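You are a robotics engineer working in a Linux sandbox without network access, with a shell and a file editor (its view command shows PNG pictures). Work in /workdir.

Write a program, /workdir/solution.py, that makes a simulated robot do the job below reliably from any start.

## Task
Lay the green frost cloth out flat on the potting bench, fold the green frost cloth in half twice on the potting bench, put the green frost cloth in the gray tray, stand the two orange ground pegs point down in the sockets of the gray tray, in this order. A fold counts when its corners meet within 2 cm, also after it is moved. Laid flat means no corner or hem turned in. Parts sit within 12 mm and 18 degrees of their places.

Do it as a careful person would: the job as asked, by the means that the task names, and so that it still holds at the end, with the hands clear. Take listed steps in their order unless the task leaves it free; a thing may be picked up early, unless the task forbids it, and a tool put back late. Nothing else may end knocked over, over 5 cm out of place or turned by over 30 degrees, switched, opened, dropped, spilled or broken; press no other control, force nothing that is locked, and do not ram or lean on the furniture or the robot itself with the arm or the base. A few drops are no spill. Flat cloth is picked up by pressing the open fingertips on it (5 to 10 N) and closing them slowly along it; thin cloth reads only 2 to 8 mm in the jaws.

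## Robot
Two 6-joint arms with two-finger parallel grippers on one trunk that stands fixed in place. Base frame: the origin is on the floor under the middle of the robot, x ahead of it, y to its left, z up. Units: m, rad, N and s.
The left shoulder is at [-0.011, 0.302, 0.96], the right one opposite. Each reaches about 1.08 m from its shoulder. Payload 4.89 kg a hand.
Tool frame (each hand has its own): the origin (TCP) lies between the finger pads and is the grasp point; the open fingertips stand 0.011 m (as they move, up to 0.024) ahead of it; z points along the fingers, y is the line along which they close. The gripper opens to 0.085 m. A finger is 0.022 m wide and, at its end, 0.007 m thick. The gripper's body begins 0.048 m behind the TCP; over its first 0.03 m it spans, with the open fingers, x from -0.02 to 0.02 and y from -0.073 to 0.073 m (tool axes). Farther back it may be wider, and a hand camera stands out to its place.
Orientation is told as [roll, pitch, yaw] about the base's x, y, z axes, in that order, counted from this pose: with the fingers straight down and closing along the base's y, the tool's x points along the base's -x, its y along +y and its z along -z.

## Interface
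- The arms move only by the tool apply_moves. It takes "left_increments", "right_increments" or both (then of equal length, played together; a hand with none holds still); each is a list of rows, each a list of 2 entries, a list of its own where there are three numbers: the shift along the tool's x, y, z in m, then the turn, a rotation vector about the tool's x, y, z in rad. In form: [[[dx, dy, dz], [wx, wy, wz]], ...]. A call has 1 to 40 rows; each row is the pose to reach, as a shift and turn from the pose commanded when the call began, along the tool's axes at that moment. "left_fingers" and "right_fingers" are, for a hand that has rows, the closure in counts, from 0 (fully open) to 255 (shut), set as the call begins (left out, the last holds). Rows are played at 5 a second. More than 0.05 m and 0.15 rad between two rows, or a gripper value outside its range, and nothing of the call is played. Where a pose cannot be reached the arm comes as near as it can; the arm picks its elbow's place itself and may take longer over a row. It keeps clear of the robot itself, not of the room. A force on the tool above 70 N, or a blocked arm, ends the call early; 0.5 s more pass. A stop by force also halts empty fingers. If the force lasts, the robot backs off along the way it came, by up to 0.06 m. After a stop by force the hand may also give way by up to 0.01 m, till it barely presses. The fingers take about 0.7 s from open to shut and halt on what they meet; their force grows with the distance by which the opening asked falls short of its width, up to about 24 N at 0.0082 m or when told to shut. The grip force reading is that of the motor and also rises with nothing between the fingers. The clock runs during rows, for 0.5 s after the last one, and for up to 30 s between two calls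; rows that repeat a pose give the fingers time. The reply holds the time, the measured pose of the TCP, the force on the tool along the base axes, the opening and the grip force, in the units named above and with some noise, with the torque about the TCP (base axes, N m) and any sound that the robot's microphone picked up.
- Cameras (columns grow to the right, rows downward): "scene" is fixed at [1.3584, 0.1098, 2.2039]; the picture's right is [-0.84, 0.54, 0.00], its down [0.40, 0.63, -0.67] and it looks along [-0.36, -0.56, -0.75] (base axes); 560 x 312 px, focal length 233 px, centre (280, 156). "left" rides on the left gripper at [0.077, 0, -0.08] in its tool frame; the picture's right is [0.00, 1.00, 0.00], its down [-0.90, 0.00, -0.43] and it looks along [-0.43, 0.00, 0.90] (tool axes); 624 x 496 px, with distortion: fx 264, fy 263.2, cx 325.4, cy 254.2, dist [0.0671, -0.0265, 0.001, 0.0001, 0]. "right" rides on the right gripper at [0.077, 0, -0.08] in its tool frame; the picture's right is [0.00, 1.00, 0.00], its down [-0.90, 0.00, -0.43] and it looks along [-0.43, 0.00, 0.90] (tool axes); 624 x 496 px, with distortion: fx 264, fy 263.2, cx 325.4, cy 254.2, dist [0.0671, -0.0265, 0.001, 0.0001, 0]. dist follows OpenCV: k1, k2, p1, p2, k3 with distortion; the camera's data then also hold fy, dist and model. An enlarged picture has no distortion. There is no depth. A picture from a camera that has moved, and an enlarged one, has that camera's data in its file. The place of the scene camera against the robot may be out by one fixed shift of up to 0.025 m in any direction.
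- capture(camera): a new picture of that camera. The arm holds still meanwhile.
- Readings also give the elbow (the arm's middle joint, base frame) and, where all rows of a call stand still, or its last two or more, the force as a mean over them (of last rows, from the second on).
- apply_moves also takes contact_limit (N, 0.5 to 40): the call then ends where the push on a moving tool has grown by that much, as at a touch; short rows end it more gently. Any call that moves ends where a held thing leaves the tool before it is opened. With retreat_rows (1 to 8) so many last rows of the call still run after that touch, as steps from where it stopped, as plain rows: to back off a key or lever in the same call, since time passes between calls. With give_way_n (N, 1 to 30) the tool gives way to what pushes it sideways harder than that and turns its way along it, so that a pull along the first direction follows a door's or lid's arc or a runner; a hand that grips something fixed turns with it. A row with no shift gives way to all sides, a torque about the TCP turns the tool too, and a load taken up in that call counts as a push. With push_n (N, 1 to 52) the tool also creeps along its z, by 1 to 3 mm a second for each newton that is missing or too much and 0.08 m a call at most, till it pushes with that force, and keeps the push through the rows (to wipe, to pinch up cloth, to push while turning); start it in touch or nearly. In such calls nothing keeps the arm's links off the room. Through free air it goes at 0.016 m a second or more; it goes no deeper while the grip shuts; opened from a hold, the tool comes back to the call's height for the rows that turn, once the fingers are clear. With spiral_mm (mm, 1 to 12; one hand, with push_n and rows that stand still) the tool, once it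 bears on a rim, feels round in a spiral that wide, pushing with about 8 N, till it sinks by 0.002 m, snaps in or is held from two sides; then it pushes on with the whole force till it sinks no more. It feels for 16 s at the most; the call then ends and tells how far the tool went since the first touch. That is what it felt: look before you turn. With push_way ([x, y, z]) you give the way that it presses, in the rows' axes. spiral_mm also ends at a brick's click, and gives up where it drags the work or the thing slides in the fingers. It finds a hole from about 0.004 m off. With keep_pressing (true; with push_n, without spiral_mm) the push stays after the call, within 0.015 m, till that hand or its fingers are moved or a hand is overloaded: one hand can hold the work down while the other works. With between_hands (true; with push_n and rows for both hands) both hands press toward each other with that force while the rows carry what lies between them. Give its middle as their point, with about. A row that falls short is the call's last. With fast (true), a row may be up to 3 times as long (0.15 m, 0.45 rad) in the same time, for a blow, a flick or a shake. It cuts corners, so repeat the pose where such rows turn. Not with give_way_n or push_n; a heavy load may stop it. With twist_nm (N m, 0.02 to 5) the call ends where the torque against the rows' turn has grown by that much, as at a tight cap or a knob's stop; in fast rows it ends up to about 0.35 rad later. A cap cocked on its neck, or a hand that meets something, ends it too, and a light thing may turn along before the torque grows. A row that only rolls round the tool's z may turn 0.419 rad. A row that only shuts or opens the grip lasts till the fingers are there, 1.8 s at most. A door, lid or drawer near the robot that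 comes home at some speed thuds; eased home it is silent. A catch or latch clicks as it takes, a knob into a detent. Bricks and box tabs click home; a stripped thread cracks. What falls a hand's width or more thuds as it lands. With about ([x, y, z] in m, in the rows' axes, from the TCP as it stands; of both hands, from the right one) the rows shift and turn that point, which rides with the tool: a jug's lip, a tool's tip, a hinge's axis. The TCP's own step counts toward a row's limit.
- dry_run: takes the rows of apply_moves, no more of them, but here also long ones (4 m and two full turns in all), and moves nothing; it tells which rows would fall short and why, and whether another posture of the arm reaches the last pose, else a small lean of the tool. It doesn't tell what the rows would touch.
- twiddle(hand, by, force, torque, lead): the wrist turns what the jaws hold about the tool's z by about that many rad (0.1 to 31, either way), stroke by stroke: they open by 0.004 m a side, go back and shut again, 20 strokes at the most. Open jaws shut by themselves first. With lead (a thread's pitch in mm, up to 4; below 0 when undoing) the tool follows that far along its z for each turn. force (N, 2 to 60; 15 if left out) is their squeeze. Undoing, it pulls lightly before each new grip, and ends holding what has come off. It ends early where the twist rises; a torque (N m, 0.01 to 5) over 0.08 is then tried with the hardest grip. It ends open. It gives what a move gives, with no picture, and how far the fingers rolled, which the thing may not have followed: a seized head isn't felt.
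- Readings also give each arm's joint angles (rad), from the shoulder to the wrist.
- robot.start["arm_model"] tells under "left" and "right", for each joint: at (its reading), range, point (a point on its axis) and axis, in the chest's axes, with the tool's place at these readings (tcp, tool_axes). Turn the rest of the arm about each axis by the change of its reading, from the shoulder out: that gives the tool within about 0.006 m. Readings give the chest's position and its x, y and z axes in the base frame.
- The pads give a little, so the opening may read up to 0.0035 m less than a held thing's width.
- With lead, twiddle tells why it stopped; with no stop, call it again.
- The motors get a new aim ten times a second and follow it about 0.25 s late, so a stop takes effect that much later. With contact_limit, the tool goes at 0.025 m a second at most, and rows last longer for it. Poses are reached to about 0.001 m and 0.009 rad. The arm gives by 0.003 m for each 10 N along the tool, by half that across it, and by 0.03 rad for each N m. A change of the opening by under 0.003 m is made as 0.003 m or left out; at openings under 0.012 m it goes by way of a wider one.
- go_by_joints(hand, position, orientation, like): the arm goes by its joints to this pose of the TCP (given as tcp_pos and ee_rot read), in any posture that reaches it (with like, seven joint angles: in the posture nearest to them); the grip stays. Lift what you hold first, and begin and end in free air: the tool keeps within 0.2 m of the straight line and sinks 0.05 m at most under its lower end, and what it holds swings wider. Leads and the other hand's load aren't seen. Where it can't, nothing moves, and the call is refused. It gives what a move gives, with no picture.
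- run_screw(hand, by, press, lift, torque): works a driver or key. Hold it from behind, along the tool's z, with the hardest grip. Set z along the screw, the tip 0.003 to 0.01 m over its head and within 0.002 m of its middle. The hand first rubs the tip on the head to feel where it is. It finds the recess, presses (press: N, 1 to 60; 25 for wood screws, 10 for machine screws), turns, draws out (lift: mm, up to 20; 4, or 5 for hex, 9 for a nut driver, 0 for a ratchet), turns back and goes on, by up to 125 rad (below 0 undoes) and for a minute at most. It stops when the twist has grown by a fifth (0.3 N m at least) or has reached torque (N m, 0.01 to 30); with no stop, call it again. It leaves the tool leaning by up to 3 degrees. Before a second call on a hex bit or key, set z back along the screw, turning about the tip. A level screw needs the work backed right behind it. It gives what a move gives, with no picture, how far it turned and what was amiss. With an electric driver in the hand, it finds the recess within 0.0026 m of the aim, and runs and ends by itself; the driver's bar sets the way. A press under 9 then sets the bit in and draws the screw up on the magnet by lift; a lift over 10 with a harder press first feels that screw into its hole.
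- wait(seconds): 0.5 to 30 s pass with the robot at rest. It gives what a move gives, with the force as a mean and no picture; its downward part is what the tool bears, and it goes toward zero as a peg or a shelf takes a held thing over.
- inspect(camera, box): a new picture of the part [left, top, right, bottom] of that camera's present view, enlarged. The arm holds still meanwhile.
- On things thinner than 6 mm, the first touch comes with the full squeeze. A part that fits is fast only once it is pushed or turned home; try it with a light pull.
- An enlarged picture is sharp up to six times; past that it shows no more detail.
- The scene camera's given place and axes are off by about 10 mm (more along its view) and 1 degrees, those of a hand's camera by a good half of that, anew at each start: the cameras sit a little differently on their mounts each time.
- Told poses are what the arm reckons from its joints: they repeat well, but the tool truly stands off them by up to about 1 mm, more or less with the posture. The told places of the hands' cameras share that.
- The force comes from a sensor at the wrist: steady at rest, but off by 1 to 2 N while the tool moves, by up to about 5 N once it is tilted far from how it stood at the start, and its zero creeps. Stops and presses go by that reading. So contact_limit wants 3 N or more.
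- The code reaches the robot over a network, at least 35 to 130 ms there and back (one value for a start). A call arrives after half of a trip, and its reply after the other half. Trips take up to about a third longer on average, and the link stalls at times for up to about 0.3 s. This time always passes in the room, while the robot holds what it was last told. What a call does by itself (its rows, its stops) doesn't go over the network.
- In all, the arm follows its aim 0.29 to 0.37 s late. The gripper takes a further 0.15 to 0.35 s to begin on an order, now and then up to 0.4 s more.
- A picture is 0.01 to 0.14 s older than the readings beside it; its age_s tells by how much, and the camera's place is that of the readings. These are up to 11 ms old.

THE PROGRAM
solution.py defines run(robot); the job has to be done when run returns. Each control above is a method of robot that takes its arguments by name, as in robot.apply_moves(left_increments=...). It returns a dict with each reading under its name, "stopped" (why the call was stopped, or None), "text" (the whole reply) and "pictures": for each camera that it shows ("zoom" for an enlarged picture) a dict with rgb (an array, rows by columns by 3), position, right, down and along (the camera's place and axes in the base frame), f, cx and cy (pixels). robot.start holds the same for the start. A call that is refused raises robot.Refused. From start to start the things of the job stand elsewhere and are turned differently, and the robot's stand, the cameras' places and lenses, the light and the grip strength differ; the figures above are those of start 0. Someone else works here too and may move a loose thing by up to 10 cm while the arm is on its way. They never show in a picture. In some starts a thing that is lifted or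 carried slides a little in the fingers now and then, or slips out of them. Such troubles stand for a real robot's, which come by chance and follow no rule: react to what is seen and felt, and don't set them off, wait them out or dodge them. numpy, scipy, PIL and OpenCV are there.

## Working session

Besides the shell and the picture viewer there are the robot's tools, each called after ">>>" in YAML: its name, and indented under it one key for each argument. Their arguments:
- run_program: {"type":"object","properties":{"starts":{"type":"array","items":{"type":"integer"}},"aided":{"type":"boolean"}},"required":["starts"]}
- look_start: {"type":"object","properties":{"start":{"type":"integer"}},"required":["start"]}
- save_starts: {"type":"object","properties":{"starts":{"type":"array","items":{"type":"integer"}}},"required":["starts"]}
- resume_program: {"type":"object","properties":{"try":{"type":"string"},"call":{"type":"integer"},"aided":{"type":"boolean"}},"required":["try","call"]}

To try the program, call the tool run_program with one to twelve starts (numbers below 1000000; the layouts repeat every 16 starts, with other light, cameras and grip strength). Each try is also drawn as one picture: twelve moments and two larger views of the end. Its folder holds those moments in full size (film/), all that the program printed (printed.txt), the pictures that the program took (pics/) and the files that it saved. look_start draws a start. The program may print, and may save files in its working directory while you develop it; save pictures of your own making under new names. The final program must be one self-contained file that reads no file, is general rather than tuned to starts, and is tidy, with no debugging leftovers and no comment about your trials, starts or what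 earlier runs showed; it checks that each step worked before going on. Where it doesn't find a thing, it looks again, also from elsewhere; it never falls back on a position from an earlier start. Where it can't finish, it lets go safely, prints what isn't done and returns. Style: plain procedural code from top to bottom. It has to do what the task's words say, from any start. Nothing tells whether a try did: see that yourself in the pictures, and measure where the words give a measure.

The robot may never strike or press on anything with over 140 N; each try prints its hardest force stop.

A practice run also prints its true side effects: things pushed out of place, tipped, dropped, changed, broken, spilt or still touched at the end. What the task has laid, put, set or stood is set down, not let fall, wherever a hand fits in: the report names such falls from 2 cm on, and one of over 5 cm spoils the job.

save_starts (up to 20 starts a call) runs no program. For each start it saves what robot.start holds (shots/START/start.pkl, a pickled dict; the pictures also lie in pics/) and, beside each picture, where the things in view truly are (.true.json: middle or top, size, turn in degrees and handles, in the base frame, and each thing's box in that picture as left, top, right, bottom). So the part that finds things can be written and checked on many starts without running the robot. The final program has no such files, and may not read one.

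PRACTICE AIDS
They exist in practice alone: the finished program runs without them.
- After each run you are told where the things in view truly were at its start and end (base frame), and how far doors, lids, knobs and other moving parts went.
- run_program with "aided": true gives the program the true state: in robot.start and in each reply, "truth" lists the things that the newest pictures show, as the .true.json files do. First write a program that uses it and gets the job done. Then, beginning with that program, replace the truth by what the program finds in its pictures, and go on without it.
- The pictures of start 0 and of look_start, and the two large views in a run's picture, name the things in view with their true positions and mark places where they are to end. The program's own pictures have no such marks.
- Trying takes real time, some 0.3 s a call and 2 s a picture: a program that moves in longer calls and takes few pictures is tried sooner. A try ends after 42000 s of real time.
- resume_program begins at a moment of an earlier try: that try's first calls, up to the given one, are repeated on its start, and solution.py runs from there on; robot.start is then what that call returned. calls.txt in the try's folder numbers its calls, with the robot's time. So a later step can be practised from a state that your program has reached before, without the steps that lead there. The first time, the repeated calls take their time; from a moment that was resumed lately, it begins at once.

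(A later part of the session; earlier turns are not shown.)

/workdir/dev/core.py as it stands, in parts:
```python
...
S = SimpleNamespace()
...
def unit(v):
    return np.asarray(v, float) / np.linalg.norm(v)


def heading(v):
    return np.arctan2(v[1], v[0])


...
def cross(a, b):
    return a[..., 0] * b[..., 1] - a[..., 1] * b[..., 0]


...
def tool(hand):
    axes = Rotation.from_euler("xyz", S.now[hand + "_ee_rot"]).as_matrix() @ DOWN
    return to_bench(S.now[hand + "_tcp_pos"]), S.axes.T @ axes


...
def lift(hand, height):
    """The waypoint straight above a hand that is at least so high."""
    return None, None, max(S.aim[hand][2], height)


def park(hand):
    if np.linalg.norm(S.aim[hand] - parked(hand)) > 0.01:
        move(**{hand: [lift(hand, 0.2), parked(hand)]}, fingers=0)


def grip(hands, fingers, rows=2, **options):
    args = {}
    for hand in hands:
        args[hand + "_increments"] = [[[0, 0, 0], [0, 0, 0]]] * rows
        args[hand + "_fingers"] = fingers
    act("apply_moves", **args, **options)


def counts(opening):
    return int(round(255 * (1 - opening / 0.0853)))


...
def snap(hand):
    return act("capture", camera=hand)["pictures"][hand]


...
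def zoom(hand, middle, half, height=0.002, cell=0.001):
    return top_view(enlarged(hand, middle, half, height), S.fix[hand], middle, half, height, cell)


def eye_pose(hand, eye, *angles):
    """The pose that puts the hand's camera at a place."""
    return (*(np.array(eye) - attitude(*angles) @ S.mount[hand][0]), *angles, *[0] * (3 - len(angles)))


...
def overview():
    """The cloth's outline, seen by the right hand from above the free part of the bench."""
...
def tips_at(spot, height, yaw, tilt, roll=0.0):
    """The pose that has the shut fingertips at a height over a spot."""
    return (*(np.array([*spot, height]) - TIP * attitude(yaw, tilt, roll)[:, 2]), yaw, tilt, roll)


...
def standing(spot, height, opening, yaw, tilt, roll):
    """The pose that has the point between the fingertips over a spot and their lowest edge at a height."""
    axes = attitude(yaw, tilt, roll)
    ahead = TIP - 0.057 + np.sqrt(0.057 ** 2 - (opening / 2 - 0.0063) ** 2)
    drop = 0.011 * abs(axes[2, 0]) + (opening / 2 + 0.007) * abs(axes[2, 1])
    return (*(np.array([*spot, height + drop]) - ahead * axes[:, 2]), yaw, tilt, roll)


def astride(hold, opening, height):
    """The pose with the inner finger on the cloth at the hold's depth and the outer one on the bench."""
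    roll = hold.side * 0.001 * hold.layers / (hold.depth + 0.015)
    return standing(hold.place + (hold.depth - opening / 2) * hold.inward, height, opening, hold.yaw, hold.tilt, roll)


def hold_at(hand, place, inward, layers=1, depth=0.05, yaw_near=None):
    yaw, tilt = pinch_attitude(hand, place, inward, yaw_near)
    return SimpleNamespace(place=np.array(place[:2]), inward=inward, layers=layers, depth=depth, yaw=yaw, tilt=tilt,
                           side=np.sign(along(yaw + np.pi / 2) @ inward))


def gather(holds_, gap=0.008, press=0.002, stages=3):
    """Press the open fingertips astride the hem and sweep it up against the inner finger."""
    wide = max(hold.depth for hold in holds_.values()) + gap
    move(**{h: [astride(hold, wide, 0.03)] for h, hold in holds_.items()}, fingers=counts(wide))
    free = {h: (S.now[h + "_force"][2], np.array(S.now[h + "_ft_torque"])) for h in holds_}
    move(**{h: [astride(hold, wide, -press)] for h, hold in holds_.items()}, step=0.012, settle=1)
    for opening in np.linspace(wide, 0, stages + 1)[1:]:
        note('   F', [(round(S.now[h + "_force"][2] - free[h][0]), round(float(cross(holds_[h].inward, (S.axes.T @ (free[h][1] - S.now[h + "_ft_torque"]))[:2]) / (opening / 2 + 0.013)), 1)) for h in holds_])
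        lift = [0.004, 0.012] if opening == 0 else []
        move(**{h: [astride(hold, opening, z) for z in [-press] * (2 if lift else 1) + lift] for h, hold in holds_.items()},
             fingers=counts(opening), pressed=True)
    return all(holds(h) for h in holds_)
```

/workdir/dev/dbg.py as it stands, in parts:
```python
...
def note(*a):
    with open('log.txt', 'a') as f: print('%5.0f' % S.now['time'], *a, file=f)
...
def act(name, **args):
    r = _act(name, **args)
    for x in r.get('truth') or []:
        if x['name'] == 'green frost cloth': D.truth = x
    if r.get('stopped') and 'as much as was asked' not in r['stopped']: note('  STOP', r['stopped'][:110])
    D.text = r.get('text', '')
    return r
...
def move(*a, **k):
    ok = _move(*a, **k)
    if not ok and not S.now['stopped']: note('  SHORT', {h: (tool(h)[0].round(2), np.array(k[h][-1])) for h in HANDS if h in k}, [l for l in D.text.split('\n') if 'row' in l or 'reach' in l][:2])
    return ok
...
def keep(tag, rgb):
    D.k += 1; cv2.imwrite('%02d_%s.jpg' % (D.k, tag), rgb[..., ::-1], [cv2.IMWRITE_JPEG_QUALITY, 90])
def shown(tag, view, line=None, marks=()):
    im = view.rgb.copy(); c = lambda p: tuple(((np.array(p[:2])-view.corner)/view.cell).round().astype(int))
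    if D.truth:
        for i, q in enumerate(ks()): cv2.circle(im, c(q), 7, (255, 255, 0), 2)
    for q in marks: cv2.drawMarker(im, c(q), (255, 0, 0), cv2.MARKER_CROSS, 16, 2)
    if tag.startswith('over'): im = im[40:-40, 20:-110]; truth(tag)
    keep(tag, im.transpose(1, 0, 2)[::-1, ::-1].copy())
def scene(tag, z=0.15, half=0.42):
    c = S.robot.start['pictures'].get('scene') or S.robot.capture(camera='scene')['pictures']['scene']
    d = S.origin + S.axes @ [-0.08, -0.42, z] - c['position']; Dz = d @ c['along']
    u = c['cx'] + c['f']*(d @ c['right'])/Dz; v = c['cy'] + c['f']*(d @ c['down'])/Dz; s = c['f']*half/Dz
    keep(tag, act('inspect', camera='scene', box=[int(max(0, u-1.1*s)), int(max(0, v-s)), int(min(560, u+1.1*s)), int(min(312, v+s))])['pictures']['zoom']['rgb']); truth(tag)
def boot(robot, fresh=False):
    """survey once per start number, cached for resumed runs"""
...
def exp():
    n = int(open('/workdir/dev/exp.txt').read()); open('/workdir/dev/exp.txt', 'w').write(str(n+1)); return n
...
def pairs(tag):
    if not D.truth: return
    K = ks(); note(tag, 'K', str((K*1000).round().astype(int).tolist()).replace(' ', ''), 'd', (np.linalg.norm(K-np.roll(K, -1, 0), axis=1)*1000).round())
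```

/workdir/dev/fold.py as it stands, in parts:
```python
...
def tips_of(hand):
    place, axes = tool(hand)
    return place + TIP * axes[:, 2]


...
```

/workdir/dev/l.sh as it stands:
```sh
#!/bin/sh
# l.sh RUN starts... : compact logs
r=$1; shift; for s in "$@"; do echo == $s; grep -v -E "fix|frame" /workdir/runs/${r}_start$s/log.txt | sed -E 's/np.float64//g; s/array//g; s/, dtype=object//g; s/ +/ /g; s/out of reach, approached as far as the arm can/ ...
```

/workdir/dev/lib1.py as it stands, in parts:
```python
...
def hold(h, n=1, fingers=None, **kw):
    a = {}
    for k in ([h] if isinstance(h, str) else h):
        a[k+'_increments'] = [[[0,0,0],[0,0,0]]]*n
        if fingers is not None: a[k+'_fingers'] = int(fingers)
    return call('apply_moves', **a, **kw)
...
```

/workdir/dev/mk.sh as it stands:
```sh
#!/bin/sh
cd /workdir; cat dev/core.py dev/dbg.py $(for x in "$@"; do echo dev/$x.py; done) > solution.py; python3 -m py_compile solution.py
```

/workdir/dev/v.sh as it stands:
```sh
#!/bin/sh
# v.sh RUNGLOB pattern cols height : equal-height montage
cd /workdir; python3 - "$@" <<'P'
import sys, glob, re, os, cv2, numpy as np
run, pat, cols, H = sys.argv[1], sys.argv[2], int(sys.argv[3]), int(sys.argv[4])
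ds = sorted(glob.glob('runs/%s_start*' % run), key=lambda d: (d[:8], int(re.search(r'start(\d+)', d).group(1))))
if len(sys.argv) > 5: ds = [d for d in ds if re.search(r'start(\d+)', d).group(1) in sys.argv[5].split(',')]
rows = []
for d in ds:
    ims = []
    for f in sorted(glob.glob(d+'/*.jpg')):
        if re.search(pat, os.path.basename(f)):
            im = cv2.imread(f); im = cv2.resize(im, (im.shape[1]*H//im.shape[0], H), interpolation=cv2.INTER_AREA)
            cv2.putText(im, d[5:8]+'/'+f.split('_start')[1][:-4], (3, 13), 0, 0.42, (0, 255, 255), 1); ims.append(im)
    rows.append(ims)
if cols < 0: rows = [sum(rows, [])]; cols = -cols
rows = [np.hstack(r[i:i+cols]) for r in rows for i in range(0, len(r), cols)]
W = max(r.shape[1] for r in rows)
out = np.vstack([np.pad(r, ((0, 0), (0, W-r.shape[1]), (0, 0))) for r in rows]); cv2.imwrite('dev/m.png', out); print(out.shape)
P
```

>>> resume_program:
  try: "043_start7"
  call: 130
  aided: true

```text
start 7: the program ran to its end; ended at 247 s after 15 calls; force stops 0; side effects: none; picture: runs/044_start7/film.png
truly, at the start (base frame, m): green frost cloth middle [0.577, -0.203, 0.823], its own corners [[0.554, -0.091, 0.801], [0.471, -0.19, 0.806], [0.66, -0.313, 0.801], [0.695, -0.164, 0.801]], 23% lying open; gray tray top [0.714, 0.2, 0.817], turned -90.0 degrees; orange ground peg middle [0.487, 0.268, 0.82], turned 180.0 degrees; orange ground peg middle [0.487, 0.132, 0.82], turned 0.0 degrees; frost kit board middle [0.662, 0.2, 0.806], turned -90.0 degrees; gray tray middle [0.701, 0.2, 0.838], turned -90.0 degrees; small spray bottle middle [0.77, -0.585, 0.912], turned 110.0 degrees
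truly, at the end (base frame, m): green frost cloth middle [0.577, -0.216, 0.802], its own corners [[0.495, 0.01, 0.804], [0.494, 0.013, 0.801], [0.491, -0.445, 0.801], [0.486, -0.44, 0.811]], 51% lying open; gray tray top [0.714, 0.2, 0.817], turned -90.0 degrees; orange ground peg middle [0.487, 0.268, 0.82], turned 180.0 degrees; orange ground peg middle [0.487, 0.132, 0.82], turned 0.0 degrees; frost kit board middle [0.662, 0.2, 0.806], turned -90.0 degrees; gray tray middle [0.701, 0.2, 0.838], turned -90.0 degrees; small spray bottle middle [0.77, -0.585, 0.912], turned 110.0 degrees
truly, parts that move: small spray bottle trigger turns from 0 (shut) to 20 (open) degrees: -0 at the start, -0 to -0 on the way, -0 at the end
```

```bash
cd /workdir; dev/l.sh 044 7; dev/v.sh 044 '.' -4 380
```

```text
== 7
 227 exp 0
 227 held K [[-194,-207,25],[-216,-186,1],[-226,-639,1],[-212,-612,29]] d [ 39. 453. 41. 405.]
 229 o K [[-202,-202,31],[-216,-186,1],[-226,-639,1],[-224,-615,28]] d [ 37. 453. 36. 414.]
 239 F1 K [[-213,-185,7],[-216,-186,1],[-226,-639,1],[-237,-623,12]] d [ 7. 453. 22. 439.]
 243 [-0.4,0.2,3.3]
 247 dragged K [[-216,-190,4],[-217,-187,1],[-221,-645,1],[-226,-640,11]] d [ 4. 458. 12. 450.]
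(760, 1908, 3)
```

View /workdir/dev/m.png

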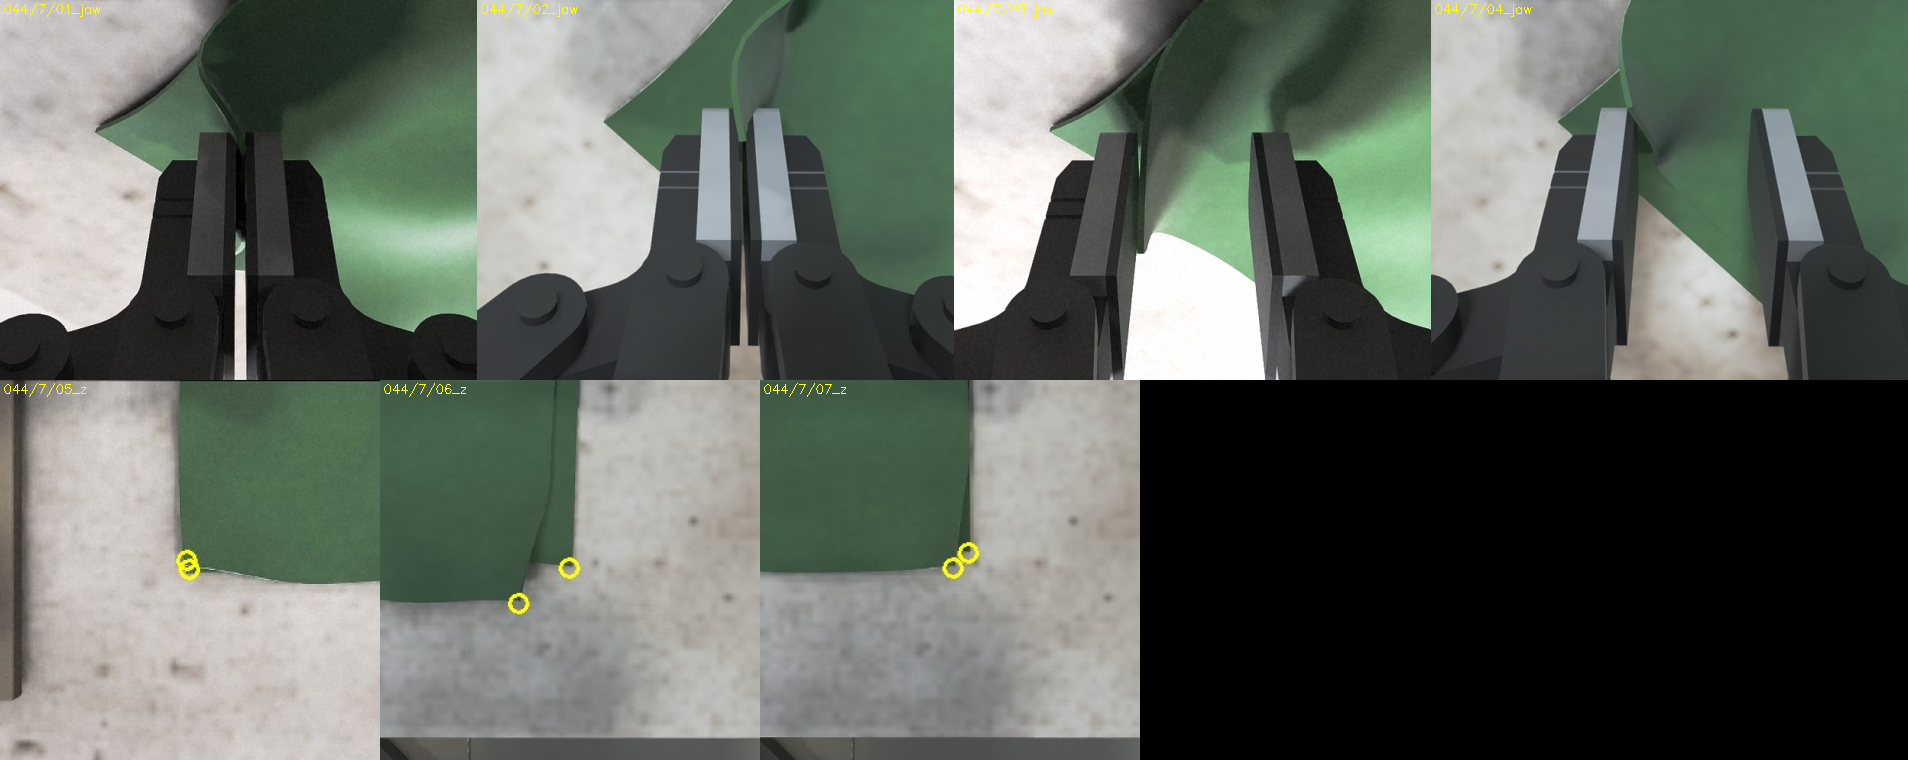

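```bash
cd /workdir
cat dev/x8.py; tail -3 runs/044_start7/calls.txt; ls runs old | head -60
```

```text
def outline_corners(line):
    return {k: line[np.argmax(line @ np.array(d))] for k, d in dict(nl=(-1, 1), nr=(-1, -1), fl=(1, 1), fr=(1, -1)).items()}
def arc(p, q, h, y0, y1, end=0.014, n=10):
    return [(*(p + (q-p)*(1-np.cos(np.pi*s))/2), TIP + end + h*np.sin(np.pi*s), y0+(y1-y0)*s, 0, 0) for s in np.linspace(0, 1, n+1)[1:]]
def run(robot):
    boot(robot); e = exp(); note('exp', e)
    C = outline_corners(overview())
    s = 0.45; depth = (0.05, 0.035, 0.05)[e]
    p, q = C['nl']+s*(C['fl']-C['nl']), C['nr']+s*(C['fr']-C['nr']); d = unit(q-p)
    H = hold_at('right', p, d, 2, depth, yaw_near=0.0)
    move(right=[astride(H, 0.06, 0.12)]); gather({'right': H}); tips('right')
    if e == 0:
        move(right=[(None, -0.3, 0.2, None, 0, 0), (None, -0.4, 0.36), (-0.2, -0.42, 0.47), (-0.25, -0.42, 0.47, H.yaw+np.pi/2)], settle=5); scene('hang', 0.2, 0.33)
        move(right=[(-0.25, None, 0.43), (-0.19, None, 0.385), (-0.11, None, 0.3), (-0.02, None, 0.2)], step=0.025, settle=1); scene('a', 0.08, 0.27)
        keep('eye', snap('right')['rgb']); x = ks()[3][0]
        move(right=[(x+0.2, None, 0.19), (x+0.12, None, 0.11), (x+depth, None, 0.038)], step=0.025, settle=1); scene('c', 0.05, 0.27)
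        move(right=[(x+depth-0.03,)], fingers=counts(0.075), settle=2)
    else:
        w = arc(p+depth*d, q-(depth-0.005)*d, 0.15, H.yaw, H.yaw, end=(0, 0.014, 0.035)[e])
        move(right=w, step=0.03, settle=1); scene('c', 0.05, 0.27)
        if e == 1: grip(['right'], counts(0.075), rows=3)
        else:
            grip(['right'], counts(0.085), rows=3); scene('o', 0.05, 0.27)
            move(right=[(None, None, 0.028), (*(q+0.05*d), 0.028)], step=0.02)
    move(right=[(None, None, 0.12)]); overview()
143 244.4 s apply_moves
144 247.1 s apply_moves
145 247.2 s inspect
old:
002_start2
003_start11
003_start2
003_start4
003_start7
004_start0
004_start1
004_start10
004_start11
004_start12
004_start2
004_start3
004_start4
004_start5
004_start6
004_start7
004_start8
005_start0
005_start1
005_start11
005_start15
005_start2
005_start4
005_start5
005_start8
005_start9
008_start7
009_start7
011_start7
012_start7
013_start7
014_start20
014_start4

runs:
006_start10
006_start11
006_start12
006_start15
006_start2
006_start4
006_start7
006_start8
007_start7
010_start0
010_start1
010_start10
010_start11
010_start12
010_start13
010_start14
010_start2
010_start3
010_start5
010_start6
010_start9
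015_start7
016_start7
017_start7
```

```bash
cd /workdir; cat > dev/x16.py <<'E'
def box_of(line):
    return [line[np.argmax(line @ way)] for way in ([-1, 1], [1, 1], [1, -1], [-1, -1])]
def look(hand, p, half=0.06, tag='z', yaw=0.0, off=(0, 0), h=0.17):
    move(**{hand: [lift(hand, 0.1), eye_pose(hand, (p[0]+off[0], p[1]+off[1], h), yaw, -0.2)]}, fingers=0, settle=1)
    v = zoom(hand, p[:2], half, cell=0.0004); shown(tag, v); return v
def jaws(hand):
    keep('jaw', act('inspect', camera=hand, box=[215, 200, 435, 400])['pictures']['zoom']['rgb'])
def run(robot):
    boot(robot); e = exp(); note('exp', e)
    park('left'); nl, fl, fr, nr = box_of(overview()); pairs('F1')
    s, depth, short, up = [(0.45, 0.045, 0.035, 0.02), (0.45, 0.036, 0.03, 0.02), (0.3, 0.045, 0.035, 0.02)][e]
    p, q = nr + s*(fr - nr), nl + s*(fl - nl); d = unit(q - p); L = np.linalg.norm(q - p)
    H = hold_at('right', p, unit([-(fr-nr)[1], (fr-nr)[0]]), 2, depth, yaw_near=0.0)
    move(right=[astride(H, 0.06, 0.12)]); gather({'right': H}); grip(['right'], 255); jaws('right'); pairs('g'); note(S.now['right_opening'], tips_of('right').round(3))
    yaw = heading(d) - np.pi/2
    way = [(0.035, 0.045), (0.09, 0.11), (0.17, 0.16), (0.26, 0.17), (0.34, 0.13), (L - short - 0.025, 0.07)]
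    move(right=[tips_at(p + a*d, z, yaw, 0) for a, z in way], step=0.025, settle=1); scene('b', 0.05, 0.27); pairs('b'); keep('eye', snap('right')['rgb'])
    move(right=[tips_at(q - short*d, up, yaw, 0)], step=0.02, settle=1); scene('c', 0.05, 0.27); pairs('c'); keep('eye', snap('right')['rgb'])
    grip(['right'], counts(0.06), rows=3); jaws('right')
    look('right', (nl+fl)/2 + [0, -0.06], 0.14, h=0.25); pairs('F2')
E
echo 0 > dev/exp.txt; dev/mk.sh fold x16
```

```text
(no output)
```

>>> resume_program:
  try: "044_start7"
  call: 145
  aided: true

```text
start 7: the program ran to its end; ended at 279 s after 23 calls; force stops 0; side effects: none; picture: runs/045_start7/film.png
truly, at the start (base frame, m): green frost cloth middle [0.577, -0.203, 0.823], its own corners [[0.554, -0.091, 0.801], [0.471, -0.19, 0.806], [0.66, -0.313, 0.801], [0.695, -0.164, 0.801]], 23% lying open; gray tray top [0.714, 0.2, 0.817], turned -90.0 degrees; orange ground peg middle [0.487, 0.268, 0.82], turned 180.0 degrees; orange ground peg middle [0.487, 0.132, 0.82], turned 0.0 degrees; frost kit board middle [0.662, 0.2, 0.806], turned -90.0 degrees; gray tray middle [0.701, 0.2, 0.838], turned -90.0 degrees; small spray bottle middle [0.77, -0.585, 0.912], turned 110.0 degrees
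truly, at the end (base frame, m): green frost cloth middle [0.568, -0.127, 0.808], its own corners [[0.494, 0.009, 0.804], [0.494, 0.012, 0.801], [0.45, -0.219, 0.803], [0.532, 0.023, 0.805]], 32% lying open; gray tray top [0.714, 0.2, 0.817], turned -90.0 degrees; orange ground peg middle [0.487, 0.268, 0.82], turned 180.0 degrees; orange ground peg middle [0.487, 0.132, 0.82], turned 0.0 degrees; gray tray middle [0.701, 0.2, 0.838], turned -90.0 degrees; frost kit board middle [0.662, 0.2, 0.806], turned -90.0 degrees
truly, parts that move: small spray bottle trigger turns from 0 (shut) to 20 (open) degrees: -0 at the start, -0 to -0 on the way, -0 at the end
```

```bash
cd /workdir; dev/l.sh 045 7; dev/v.sh 045 '.' -4 380
```

```text
== 7
 247 exp 0
 255 over open 0.51 [[-216,-190,4],[-217,-187,1],[-221,-645,1],[-226,-640,11]]
 255 F1 K [[-216,-190,4],[-217,-187,1],[-221,-645,1],[-226,-640,11]] d [ 4. 458. 12. 450.]
 260 F [(6,0.3)]
 262 F [(6,9.7)]
 263 F [(7,19.4)]
 266 g K [[-216,-190,4],[-217,-187,1],[-204,-634,3],[-208,-636,25]] d [ 4. 447. 22. 447.]
 266 0.0112 [-0.145 -0.6 0.012]
 272 b open 0.32 [[-217,-191,4],[-217,-188,1],[-265,-434,1],[-170,-288,41]]
 272 b K [[-217,-191,4],[-217,-188,1],[-265,-434,1],[-170,-288,41]] d [ 4. 251. 179. 114.]
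 274 c open 0.31 [[-217,-191,4],[-217,-188,1],[-260,-420,5],[-165,-269,28]]
 274 c K [[-217,-191,4],[-217,-188,1],[-260,-420,5],[-165,-269,28]] d [ 4. 236. 180. 97.]
 278 F2 K [[-217,-191,4],[-217,-188,1],[-261,-419,3],[-179,-177,5]] d [ 4. 235. 256. 41.]
(760, 2049, 3)
```

View /workdir/dev/m.png

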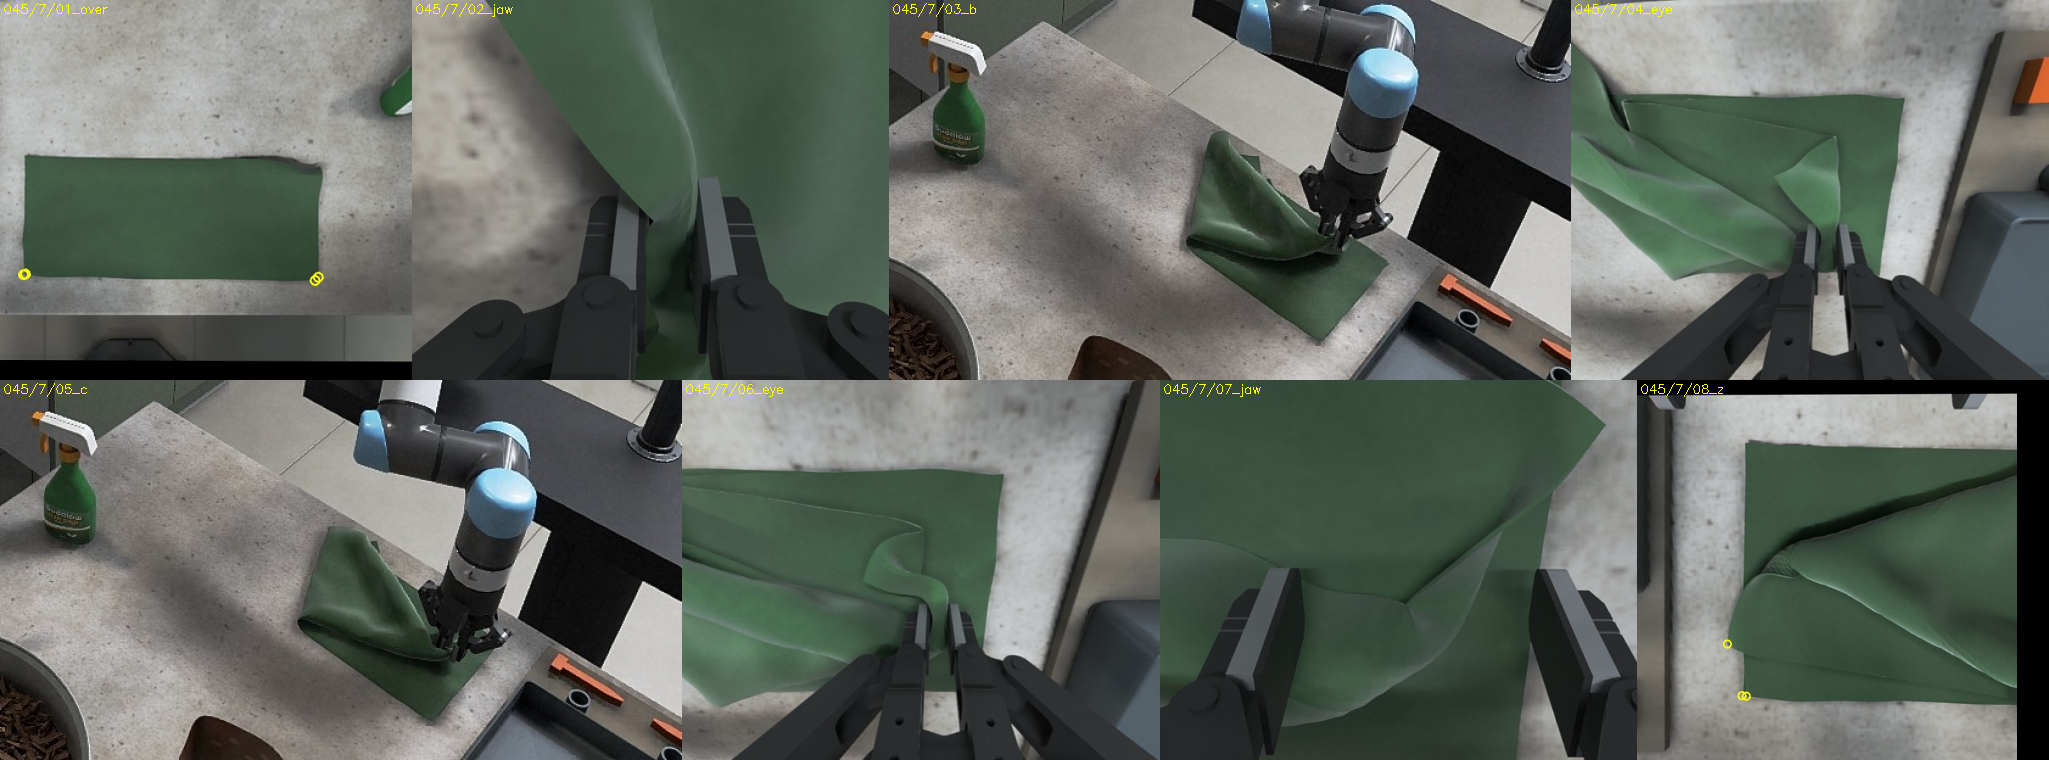

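```bash
cd /workdir
cat > dev/x17.py <<'E'
def box_of(line):
    return [line[np.argmax(line @ way)] for way in ([-1, 1], [1, 1], [1, -1], [-1, -1])]
def jaws(hand):
    keep('jaw', act('inspect', camera=hand, box=[175, 215, 475, 395])['pictures']['zoom']['rgb'])
def astr(H, opening, height):
    return standing(H.place + (H.depth - opening/2)*H.inward, height, opening, H.yaw, H.tilt, H.side*min(H.step/(opening + 0.007), 0.16))
def wrench(h, H, free):
    F = S.axes.T @ (np.array(S.now[h+'_force']) - free[0]); T = S.axes.T @ (np.array(S.now[h+'_ft_torque']) - free[1])
    T = T + np.cross([0, 0, tool(h)[0][2]], F)
    return 'Fz %.1f Fin %.1f at %.0f o %.1f z %.1f' % (F[2], F[:2] @ H.inward, -1000*cross(H.inward, T[:2])/max(F[2], 1), S.now[h+'_opening']*1000, tool(h)[0][2]*1000)
def gat(h, p, inward, step, depth, press, yaw, stages=4):
    H = hold_at(h, p, inward, 2, depth, yaw_near=yaw); H.step = step; wide = depth + 0.008
    move(**{h: [lift(h, 0.08), astr(H, wide, 0.06), astr(H, wide, 0.015)]}, fingers=counts(wide), settle=2)
    free = np.array(S.now[h+'_force']), np.array(S.now[h+'_ft_torque'])
    move(**{h: [astr(H, wide, -press)]}, step=0.012, settle=2); note('trial', step, depth, press, wrench(h, H, free))
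    for o in np.linspace(wide, 0, stages+1)[1:]:
        move(**{h: [astr(H, o, -press)]}, fingers=counts(o), pressed=True, settle=2); note('   ', wrench(h, H, free)); jaws(h)
    move(**{h: [astr(H, 0, 0.035)]}, step=0.015, settle=1); note('   up', S.now[h+'_opening']); jaws(h)
    move(**{h: [astr(H, 0, 0.012)]}); grip([h], counts(0.06), rows=3)
def run(robot):
    boot(robot); e = exp(); note('exp', e)
    nl, fl, fr, nr = (np.array(p) for p in ([-0.217, -0.187], [-0.034, -0.191], [-0.055, -0.648], [-0.223, -0.643]))
    gat('right', nr + 0.45*(fr-nr), np.array([0, 1.0]), 0.0032, 0.05, 0.003, 0.0)
    gat('right', nl + 0.45*(fl-nl), np.array([0, -1.0]), 0.0045, 0.05, 0.003, 0.0)
    gat('right', np.array([-0.224, -0.42]), np.array([1.0, 0]), 0.0032, 0.05, 0.006, 1.57)
    pairs('end'); overview()
E
echo 0 > dev/exp.txt; dev/mk.sh fold x17
```

```text
(no output)
```

>>> resume_program:
  try: "044_start7"
  call: 145
  aided: true

```text
start 7: the program ran to its end; ended at 297 s after 44 calls; force stops 5, the hardest at 79 N; side effects: none; picture: runs/046_start7/film.png
truly, at the start (base frame, m): green frost cloth middle [0.577, -0.203, 0.823], its own corners [[0.554, -0.091, 0.801], [0.471, -0.19, 0.806], [0.66, -0.313, 0.801], [0.695, -0.164, 0.801]], 23% lying open; gray tray top [0.714, 0.2, 0.817], turned -90.0 degrees; orange ground peg middle [0.487, 0.268, 0.82], turned 180.0 degrees; orange ground peg middle [0.487, 0.132, 0.82], turned 0.0 degrees; frost kit board middle [0.662, 0.2, 0.806], turned -90.0 degrees; gray tray middle [0.701, 0.2, 0.838], turned -90.0 degrees; small spray bottle middle [0.77, -0.585, 0.912], turned 110.0 degrees
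truly, at the end (base frame, m): green frost cloth middle [0.559, -0.24, 0.806], its own corners [[0.419, -0.11, 0.803], [0.417, -0.098, 0.798], [0.499, -0.442, 0.801], [0.49, -0.439, 0.808]], 43% lying open; gray tray top [0.721, 0.223, 0.817], turned -92.0 degrees; orange ground peg middle [0.487, 0.268, 0.82], turned 180.0 degrees; orange ground peg middle [0.487, 0.132, 0.82], turned 0.0 degrees; frost kit board middle [0.662, 0.2, 0.806], turned -90.0 degrees; gray tray middle [0.707, 0.224, 0.838], turned -92.0 degrees; ball of twine middle [0.827, 0.441, 0.835], turned -105.0 degrees; mycorrhizae pouch middle [0.959, 0.278, 0.854], turned -121.0 degrees
```

```bash
cd /workdir; dev/l.sh 046 7; dev/v.sh 046 '.' -5 240
```

```text
== 7
 247 exp 0
 251 trial 0.0032 0.05 0.003 Fz 6.0 Fin -0.5 at -25 o 58.7 z 20.3
 252 Fz 7.3 Fin -4.7 at -36 o 45.1 z 23.1
 254 Fz 7.6 Fin -4.5 at -22 o 29.9 z 24.9
 255 STOP stopped in row 3 (right hand): the held thing left the tool; the commanded pose is now the measured one
 255 Fz -0.2 Fin -0.7 at 108 o 16.7 z 25.9
 256 Fz 8.8 Fin -6.1 at 7 o 6.8 z 25.3
 258 up 0.0068
 264 STOP stopped in row 10 (left hand): the force on the tool passed its limit at 78 N (the readings are from after the
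 266 STOP stopped in row 6 (left hand): the force on the tool passed its limit at 76 N (the readings are from after the 
 266 trial 0.0045 0.05 0.003 Fz 1.0 Fin 1.1 at -282 o 57.2 z 65.4
 267 STOP stopped in row 4 (left hand): the force on the tool passed its limit at 79 N (the readings are from after the 
 267 Fz -0.6 Fin -2.9 at 107 o 43.6 z 54.1
 268 STOP stopped in row 4 (right hand): the force on the tool passed its limit at 77 N (the readings are from after the
 268 Fz 0.3 Fin -1.9 at 22 o 28.8 z 42.9
 270 SHORT {'right': (([-0.13,-0.24,0.03]),([-0.13465 ,-0.22772762,0.02295592,0. ,0. ,-0.16 ]))} []
 270 Fz 22.2 Fin 35.7 at -228 o 14.3 z 32.8
 271 Fz 33.9 Fin 36.5 at -160 o 0.0 z 26.9
 272 SHORT {'right': (([-0.13,-0.24,0.03]),([-0.13465 ,-0.235032 ,0.05946392,0. ,0. ,-0.16 ]))} ['right hand : row 1 (row 1: the arm would meet the ot
 272 up 0.0
 277 STOP stopped in row 3 (left hand): the force on the tool passed its limit at 78 N (the readings are from after the 
 282 trial 0.0032 0.05 0.006 Fz 8.6 Fin -1.4 at 21 o 59.6 z 19.9
 283 Fz 11.7 Fin -6.0 at 2 o 45.1 z 23.0
 284 Fz 13.7 Fin -6.7 at 12 o 30.4 z 25.6
 286 Fz 43.7 Fin -18.2 at 4 o 12.8 z 28.0
 288 Fz 3.7 Fin -1.6 at 6 o 2.0 z 27.6
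 290 up 0.002
 293 end K [[-292,-311,3],[-293,-298,-2],[-213,-642,1],[-222,-639,9]] d [ 14. 353. 12. 336.]
 297 over open 0.43 [[-292,-310,3],[-294,-298,-2],[-213,-642,1],[-222,-639,8]]
(960, 1505, 3)
```

View /workdir/dev/m.png

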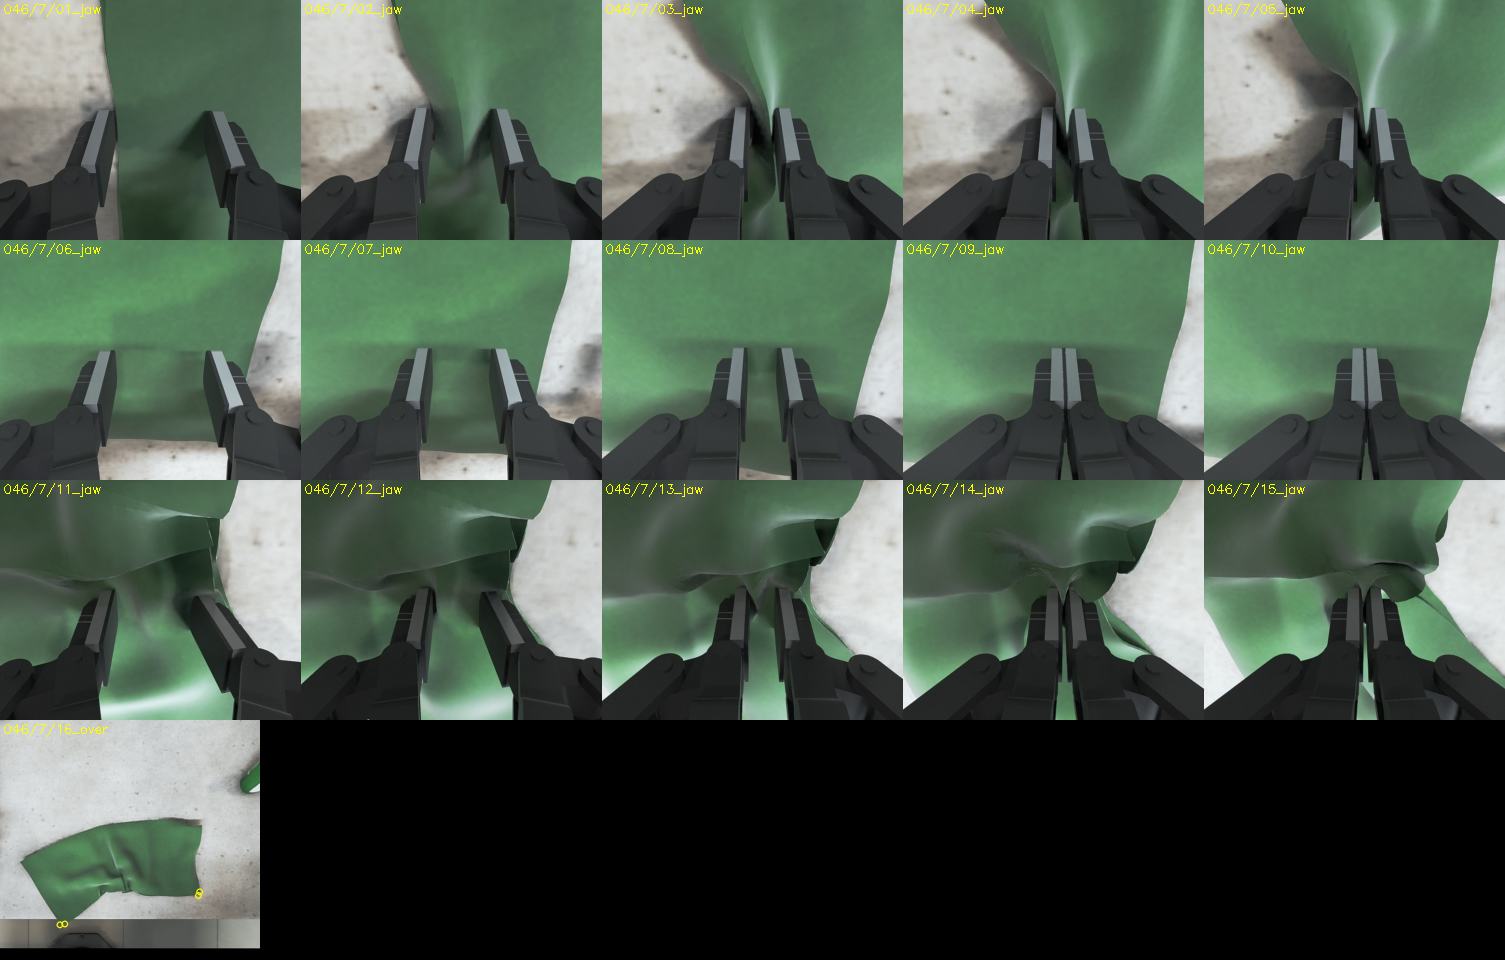

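```bash
cd /workdir
python3 - <<'P'
s=open('dev/core.py').read()
s=s.replace("    roll = hold.side * 0.001 * hold.layers / (hold.depth + 0.015)\n","    roll = hold.side * min(0.0016 * hold.layers / (opening + 0.007), 0.16)\n")
a=s.index('def gather(')
s=s[:a]+'''def gather(hand, hold, stages=4):
    """Press the open fingertips astride a hem of several layers and sweep it up against the inner finger."""
    wide = hold.depth + 0.008
    move(**{hand: [lift(hand, 0.1), astride(hold, wide, 0.08), astride(hold, wide, 0.015)]}, fingers=counts(wide))
    move(**{hand: [astride(hold, wide, -0.003)]}, step=0.012, settle=1)
    for opening in np.linspace(wide, 0, stages + 1)[1:]:
        move(**{hand: [astride(hold, opening, -0.003)]}, fingers=counts(opening), pressed=True, settle=2)
        note('   F', S.now[hand + "_force"], S.now[hand + "_opening"])
    move(**{hand: [astride(hold, 0.0, 0.012)]}, step=0.012, settle=1)
    return S.now[hand + "_opening"]
'''
open('dev/core.py','w').write(s)
s=open('dev/x16.py').read()
s=s.replace("[(0.45, 0.045, 0.035, 0.02), (0.45, 0.036, 0.03, 0.02), (0.3, 0.045, 0.035, 0.02)]","[(0.45, 0.05, 0.06, 0.03), (0.45, 0.034, 0.035, 0.02), (0.3, 0.05, 0.06, 0.03)]")
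s=s.replace("move(right=[astride(H, 0.06, 0.12)]); gather({'right': H}); grip(['right'], 255);","gather('right', H);")
s=s.replace("(0.34, 0.13), (L - short - 0.025, 0.07)","(0.33, 0.13), (L - short - 0.02, 0.07)").replace("counts(0.06)","counts(0.08)")
s=s.replace("look('right', (nl+fl)/2 + [0, -0.06], 0.14, h=0.25)","look('right', (nl+fl)/2 + [0, -0.1], 0.16, h=0.35)")
open('dev/x16.py','w').write(s)
P
echo 0 > dev/exp.txt; dev/mk.sh fold x16
```

```text
(no output)
```

>>> resume_program:
  try: "044_start7"
  call: 145
  aided: true

```text
start 7: the program ran to its end; ended at 279 s after 23 calls; force stops 0; side effects: none; picture: runs/047_start7/film.png
truly, at the start (base frame, m): green frost cloth middle [0.577, -0.203, 0.823], its own corners [[0.554, -0.091, 0.801], [0.471, -0.19, 0.806], [0.66, -0.313, 0.801], [0.695, -0.164, 0.801]], 23% lying open; gray tray top [0.714, 0.2, 0.817], turned -90.0 degrees; orange ground peg middle [0.487, 0.268, 0.82], turned 180.0 degrees; orange ground peg middle [0.487, 0.132, 0.82], turned 0.0 degrees; frost kit board middle [0.662, 0.2, 0.806], turned -90.0 degrees; gray tray middle [0.701, 0.2, 0.838], turned -90.0 degrees; small spray bottle middle [0.77, -0.585, 0.912], turned 110.0 degrees
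truly, at the end (base frame, m): green frost cloth middle [0.578, -0.103, 0.804], its own corners [[0.493, 0.006, 0.803], [0.493, 0.008, 0.801], [0.504, 0.005, 0.812], [0.495, 0.012, 0.801]], 27% lying open; gray tray top [0.714, 0.2, 0.817], turned -90.0 degrees; orange ground peg middle [0.487, 0.268, 0.82], turned 180.0 degrees; orange ground peg middle [0.487, 0.132, 0.82], turned 0.0 degrees; gray tray middle [0.701, 0.2, 0.838], turned -90.0 degrees; frost kit board middle [0.662, 0.2, 0.806], turned -90.0 degrees
truly, parts that move: small spray bottle trigger turns from 0 (shut) to 20 (open) degrees: -0 at the start, -0 to -0 on the way, -0 at the end
```

>>> resume_program:
  try: "044_start7"
  call: 145
  aided: true

```text
start 7: the program ran to its end; ended at 279 s after 23 calls; force stops 0; side effects: none; picture: runs/048_start7/film.png
truly, at the start (base frame, m): green frost cloth middle [0.577, -0.203, 0.823], its own corners [[0.554, -0.091, 0.801], [0.471, -0.19, 0.806], [0.66, -0.313, 0.801], [0.695, -0.164, 0.801]], 23% lying open; gray tray top [0.714, 0.2, 0.817], turned -90.0 degrees; orange ground peg middle [0.487, 0.268, 0.82], turned 180.0 degrees; orange ground peg middle [0.487, 0.132, 0.82], turned 0.0 degrees; frost kit board middle [0.662, 0.2, 0.806], turned -90.0 degrees; gray tray middle [0.701, 0.2, 0.838], turned -90.0 degrees; small spray bottle middle [0.77, -0.585, 0.912], turned 110.0 degrees
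truly, at the end (base frame, m): green frost cloth middle [0.578, -0.107, 0.805], its own corners [[0.494, 0.01, 0.803], [0.494, 0.013, 0.801], [0.504, -0.005, 0.811], [0.498, -0.001, 0.804]], 26% lying open; gray tray top [0.714, 0.2, 0.817], turned -90.0 degrees; orange ground peg middle [0.487, 0.268, 0.82], turned 180.0 degrees; orange ground peg middle [0.487, 0.132, 0.82], turned 0.0 degrees; gray tray middle [0.701, 0.2, 0.838], turned -90.0 degrees; frost kit board middle [0.662, 0.2, 0.806], turned -90.0 degrees
truly, parts that move: small spray bottle trigger turns from 0 (shut) to 20 (open) degrees: -0 at the start, -0 to -0 on the way, -0 at the end
```

```bash
cd /workdir; dev/l.sh 047 7; dev/l.sh 048 7; dev/v.sh '04[78]' 'jaw|_c|eye|_z' 6 270
```

```text
== 7
 247 exp 0
 255 over open 0.51 [[-216,-190,4],[-217,-187,1],[-221,-645,1],[-226,-640,11]]
 255 F1 K [[-216,-190,4],[-217,-187,1],[-221,-645,1],[-226,-640,11]] d [ 4. 458. 12. 450.]
 261 F [-1.4,-4.4,6.9] 0.0425
 262 STOP stopped in row 3 (right hand): the held thing left the tool; the commanded pose is now the measured one
 262 F [-0.3,-0.5,1.0] 0.0284
 264 F [-1.5,-5.3,7.6] 0.0128
 266 F [-2.6,-4.4,10.3] 0.0064
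 267 g K [[-216,-190,5],[-217,-187,1],[-211,-617,3],[-214,-624,27]] d [ 5. 430. 25. 435.]
 267 0.0059 [-0.146 -0.594 0.008]
 272 b open 0.26 [[-217,-194,4],[-218,-192,1],[-204,-288,65],[-206,-298,87]]
 272 b K [[-217,-194,4],[-218,-192,1],[-204,-288,65],[-206,-298,87]] d [ 4. 116. 24. 134.]
 274 c open 0.26 [[-217,-194,4],[-218,-192,1],[-204,-265,25],[-206,-277,46]]
 274 c K [[-217,-194,4],[-218,-192,1],[-204,-265,25],[-206,-277,46]] d [ 4. 78. 24. 94.]
 278 F2 K [[-218,-194,3],[-218,-192,1],[-207,-195,12],[-216,-188,1]] d [ 3. 16. 16. 7.]
== 7
 247 exp 1
 255 over open 0.51 [[-216,-190,4],[-217,-187,1],[-221,-645,1],[-226,-640,11]]
 255 F1 K [[-216,-190,4],[-217,-187,1],[-221,-645,1],[-226,-640,11]] d [ 4. 458. 12. 450.]
 261 F [-1.8,-5.2,8.1] 0.0319
 262 F [-1.6,-4.9,7.4] 0.022
 264 F [-0.6,-3.9,7.7] 0.0108
 265 F [0.3,-4.9,11.7] 0.0077
 267 g K [[-216,-190,4],[-217,-187,1],[-216,-628,1],[-221,-623,5]] d [ 4. 441. 8. 433.]
 267 0.0033 [-0.147 -0.61 0.008]
 272 b open 0.26 [[-217,-190,4],[-217,-187,1],[-210,-255,71],[-213,-228,65]]
 272 b K [[-217,-190,4],[-217,-187,1],[-210,-255,71],[-213,-228,65]] d [ 4. 98. 28. 72.]
 274 c open 0.26 [[-217,-190,4],[-217,-187,1],[-206,-214,26],[-207,-202,14]]
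 274 c K [[-217,-190,4],[-217,-187,1],[-206,-214,26],[-207,-202,14]] d [ 4. 38. 17. 19.]
 279 F2 K [[-217,-190,3],[-217,-187,1],[-207,-205,11],[-213,-201,4]] d [ 4. 23. 10. 12.]
(540, 2108, 3)
```

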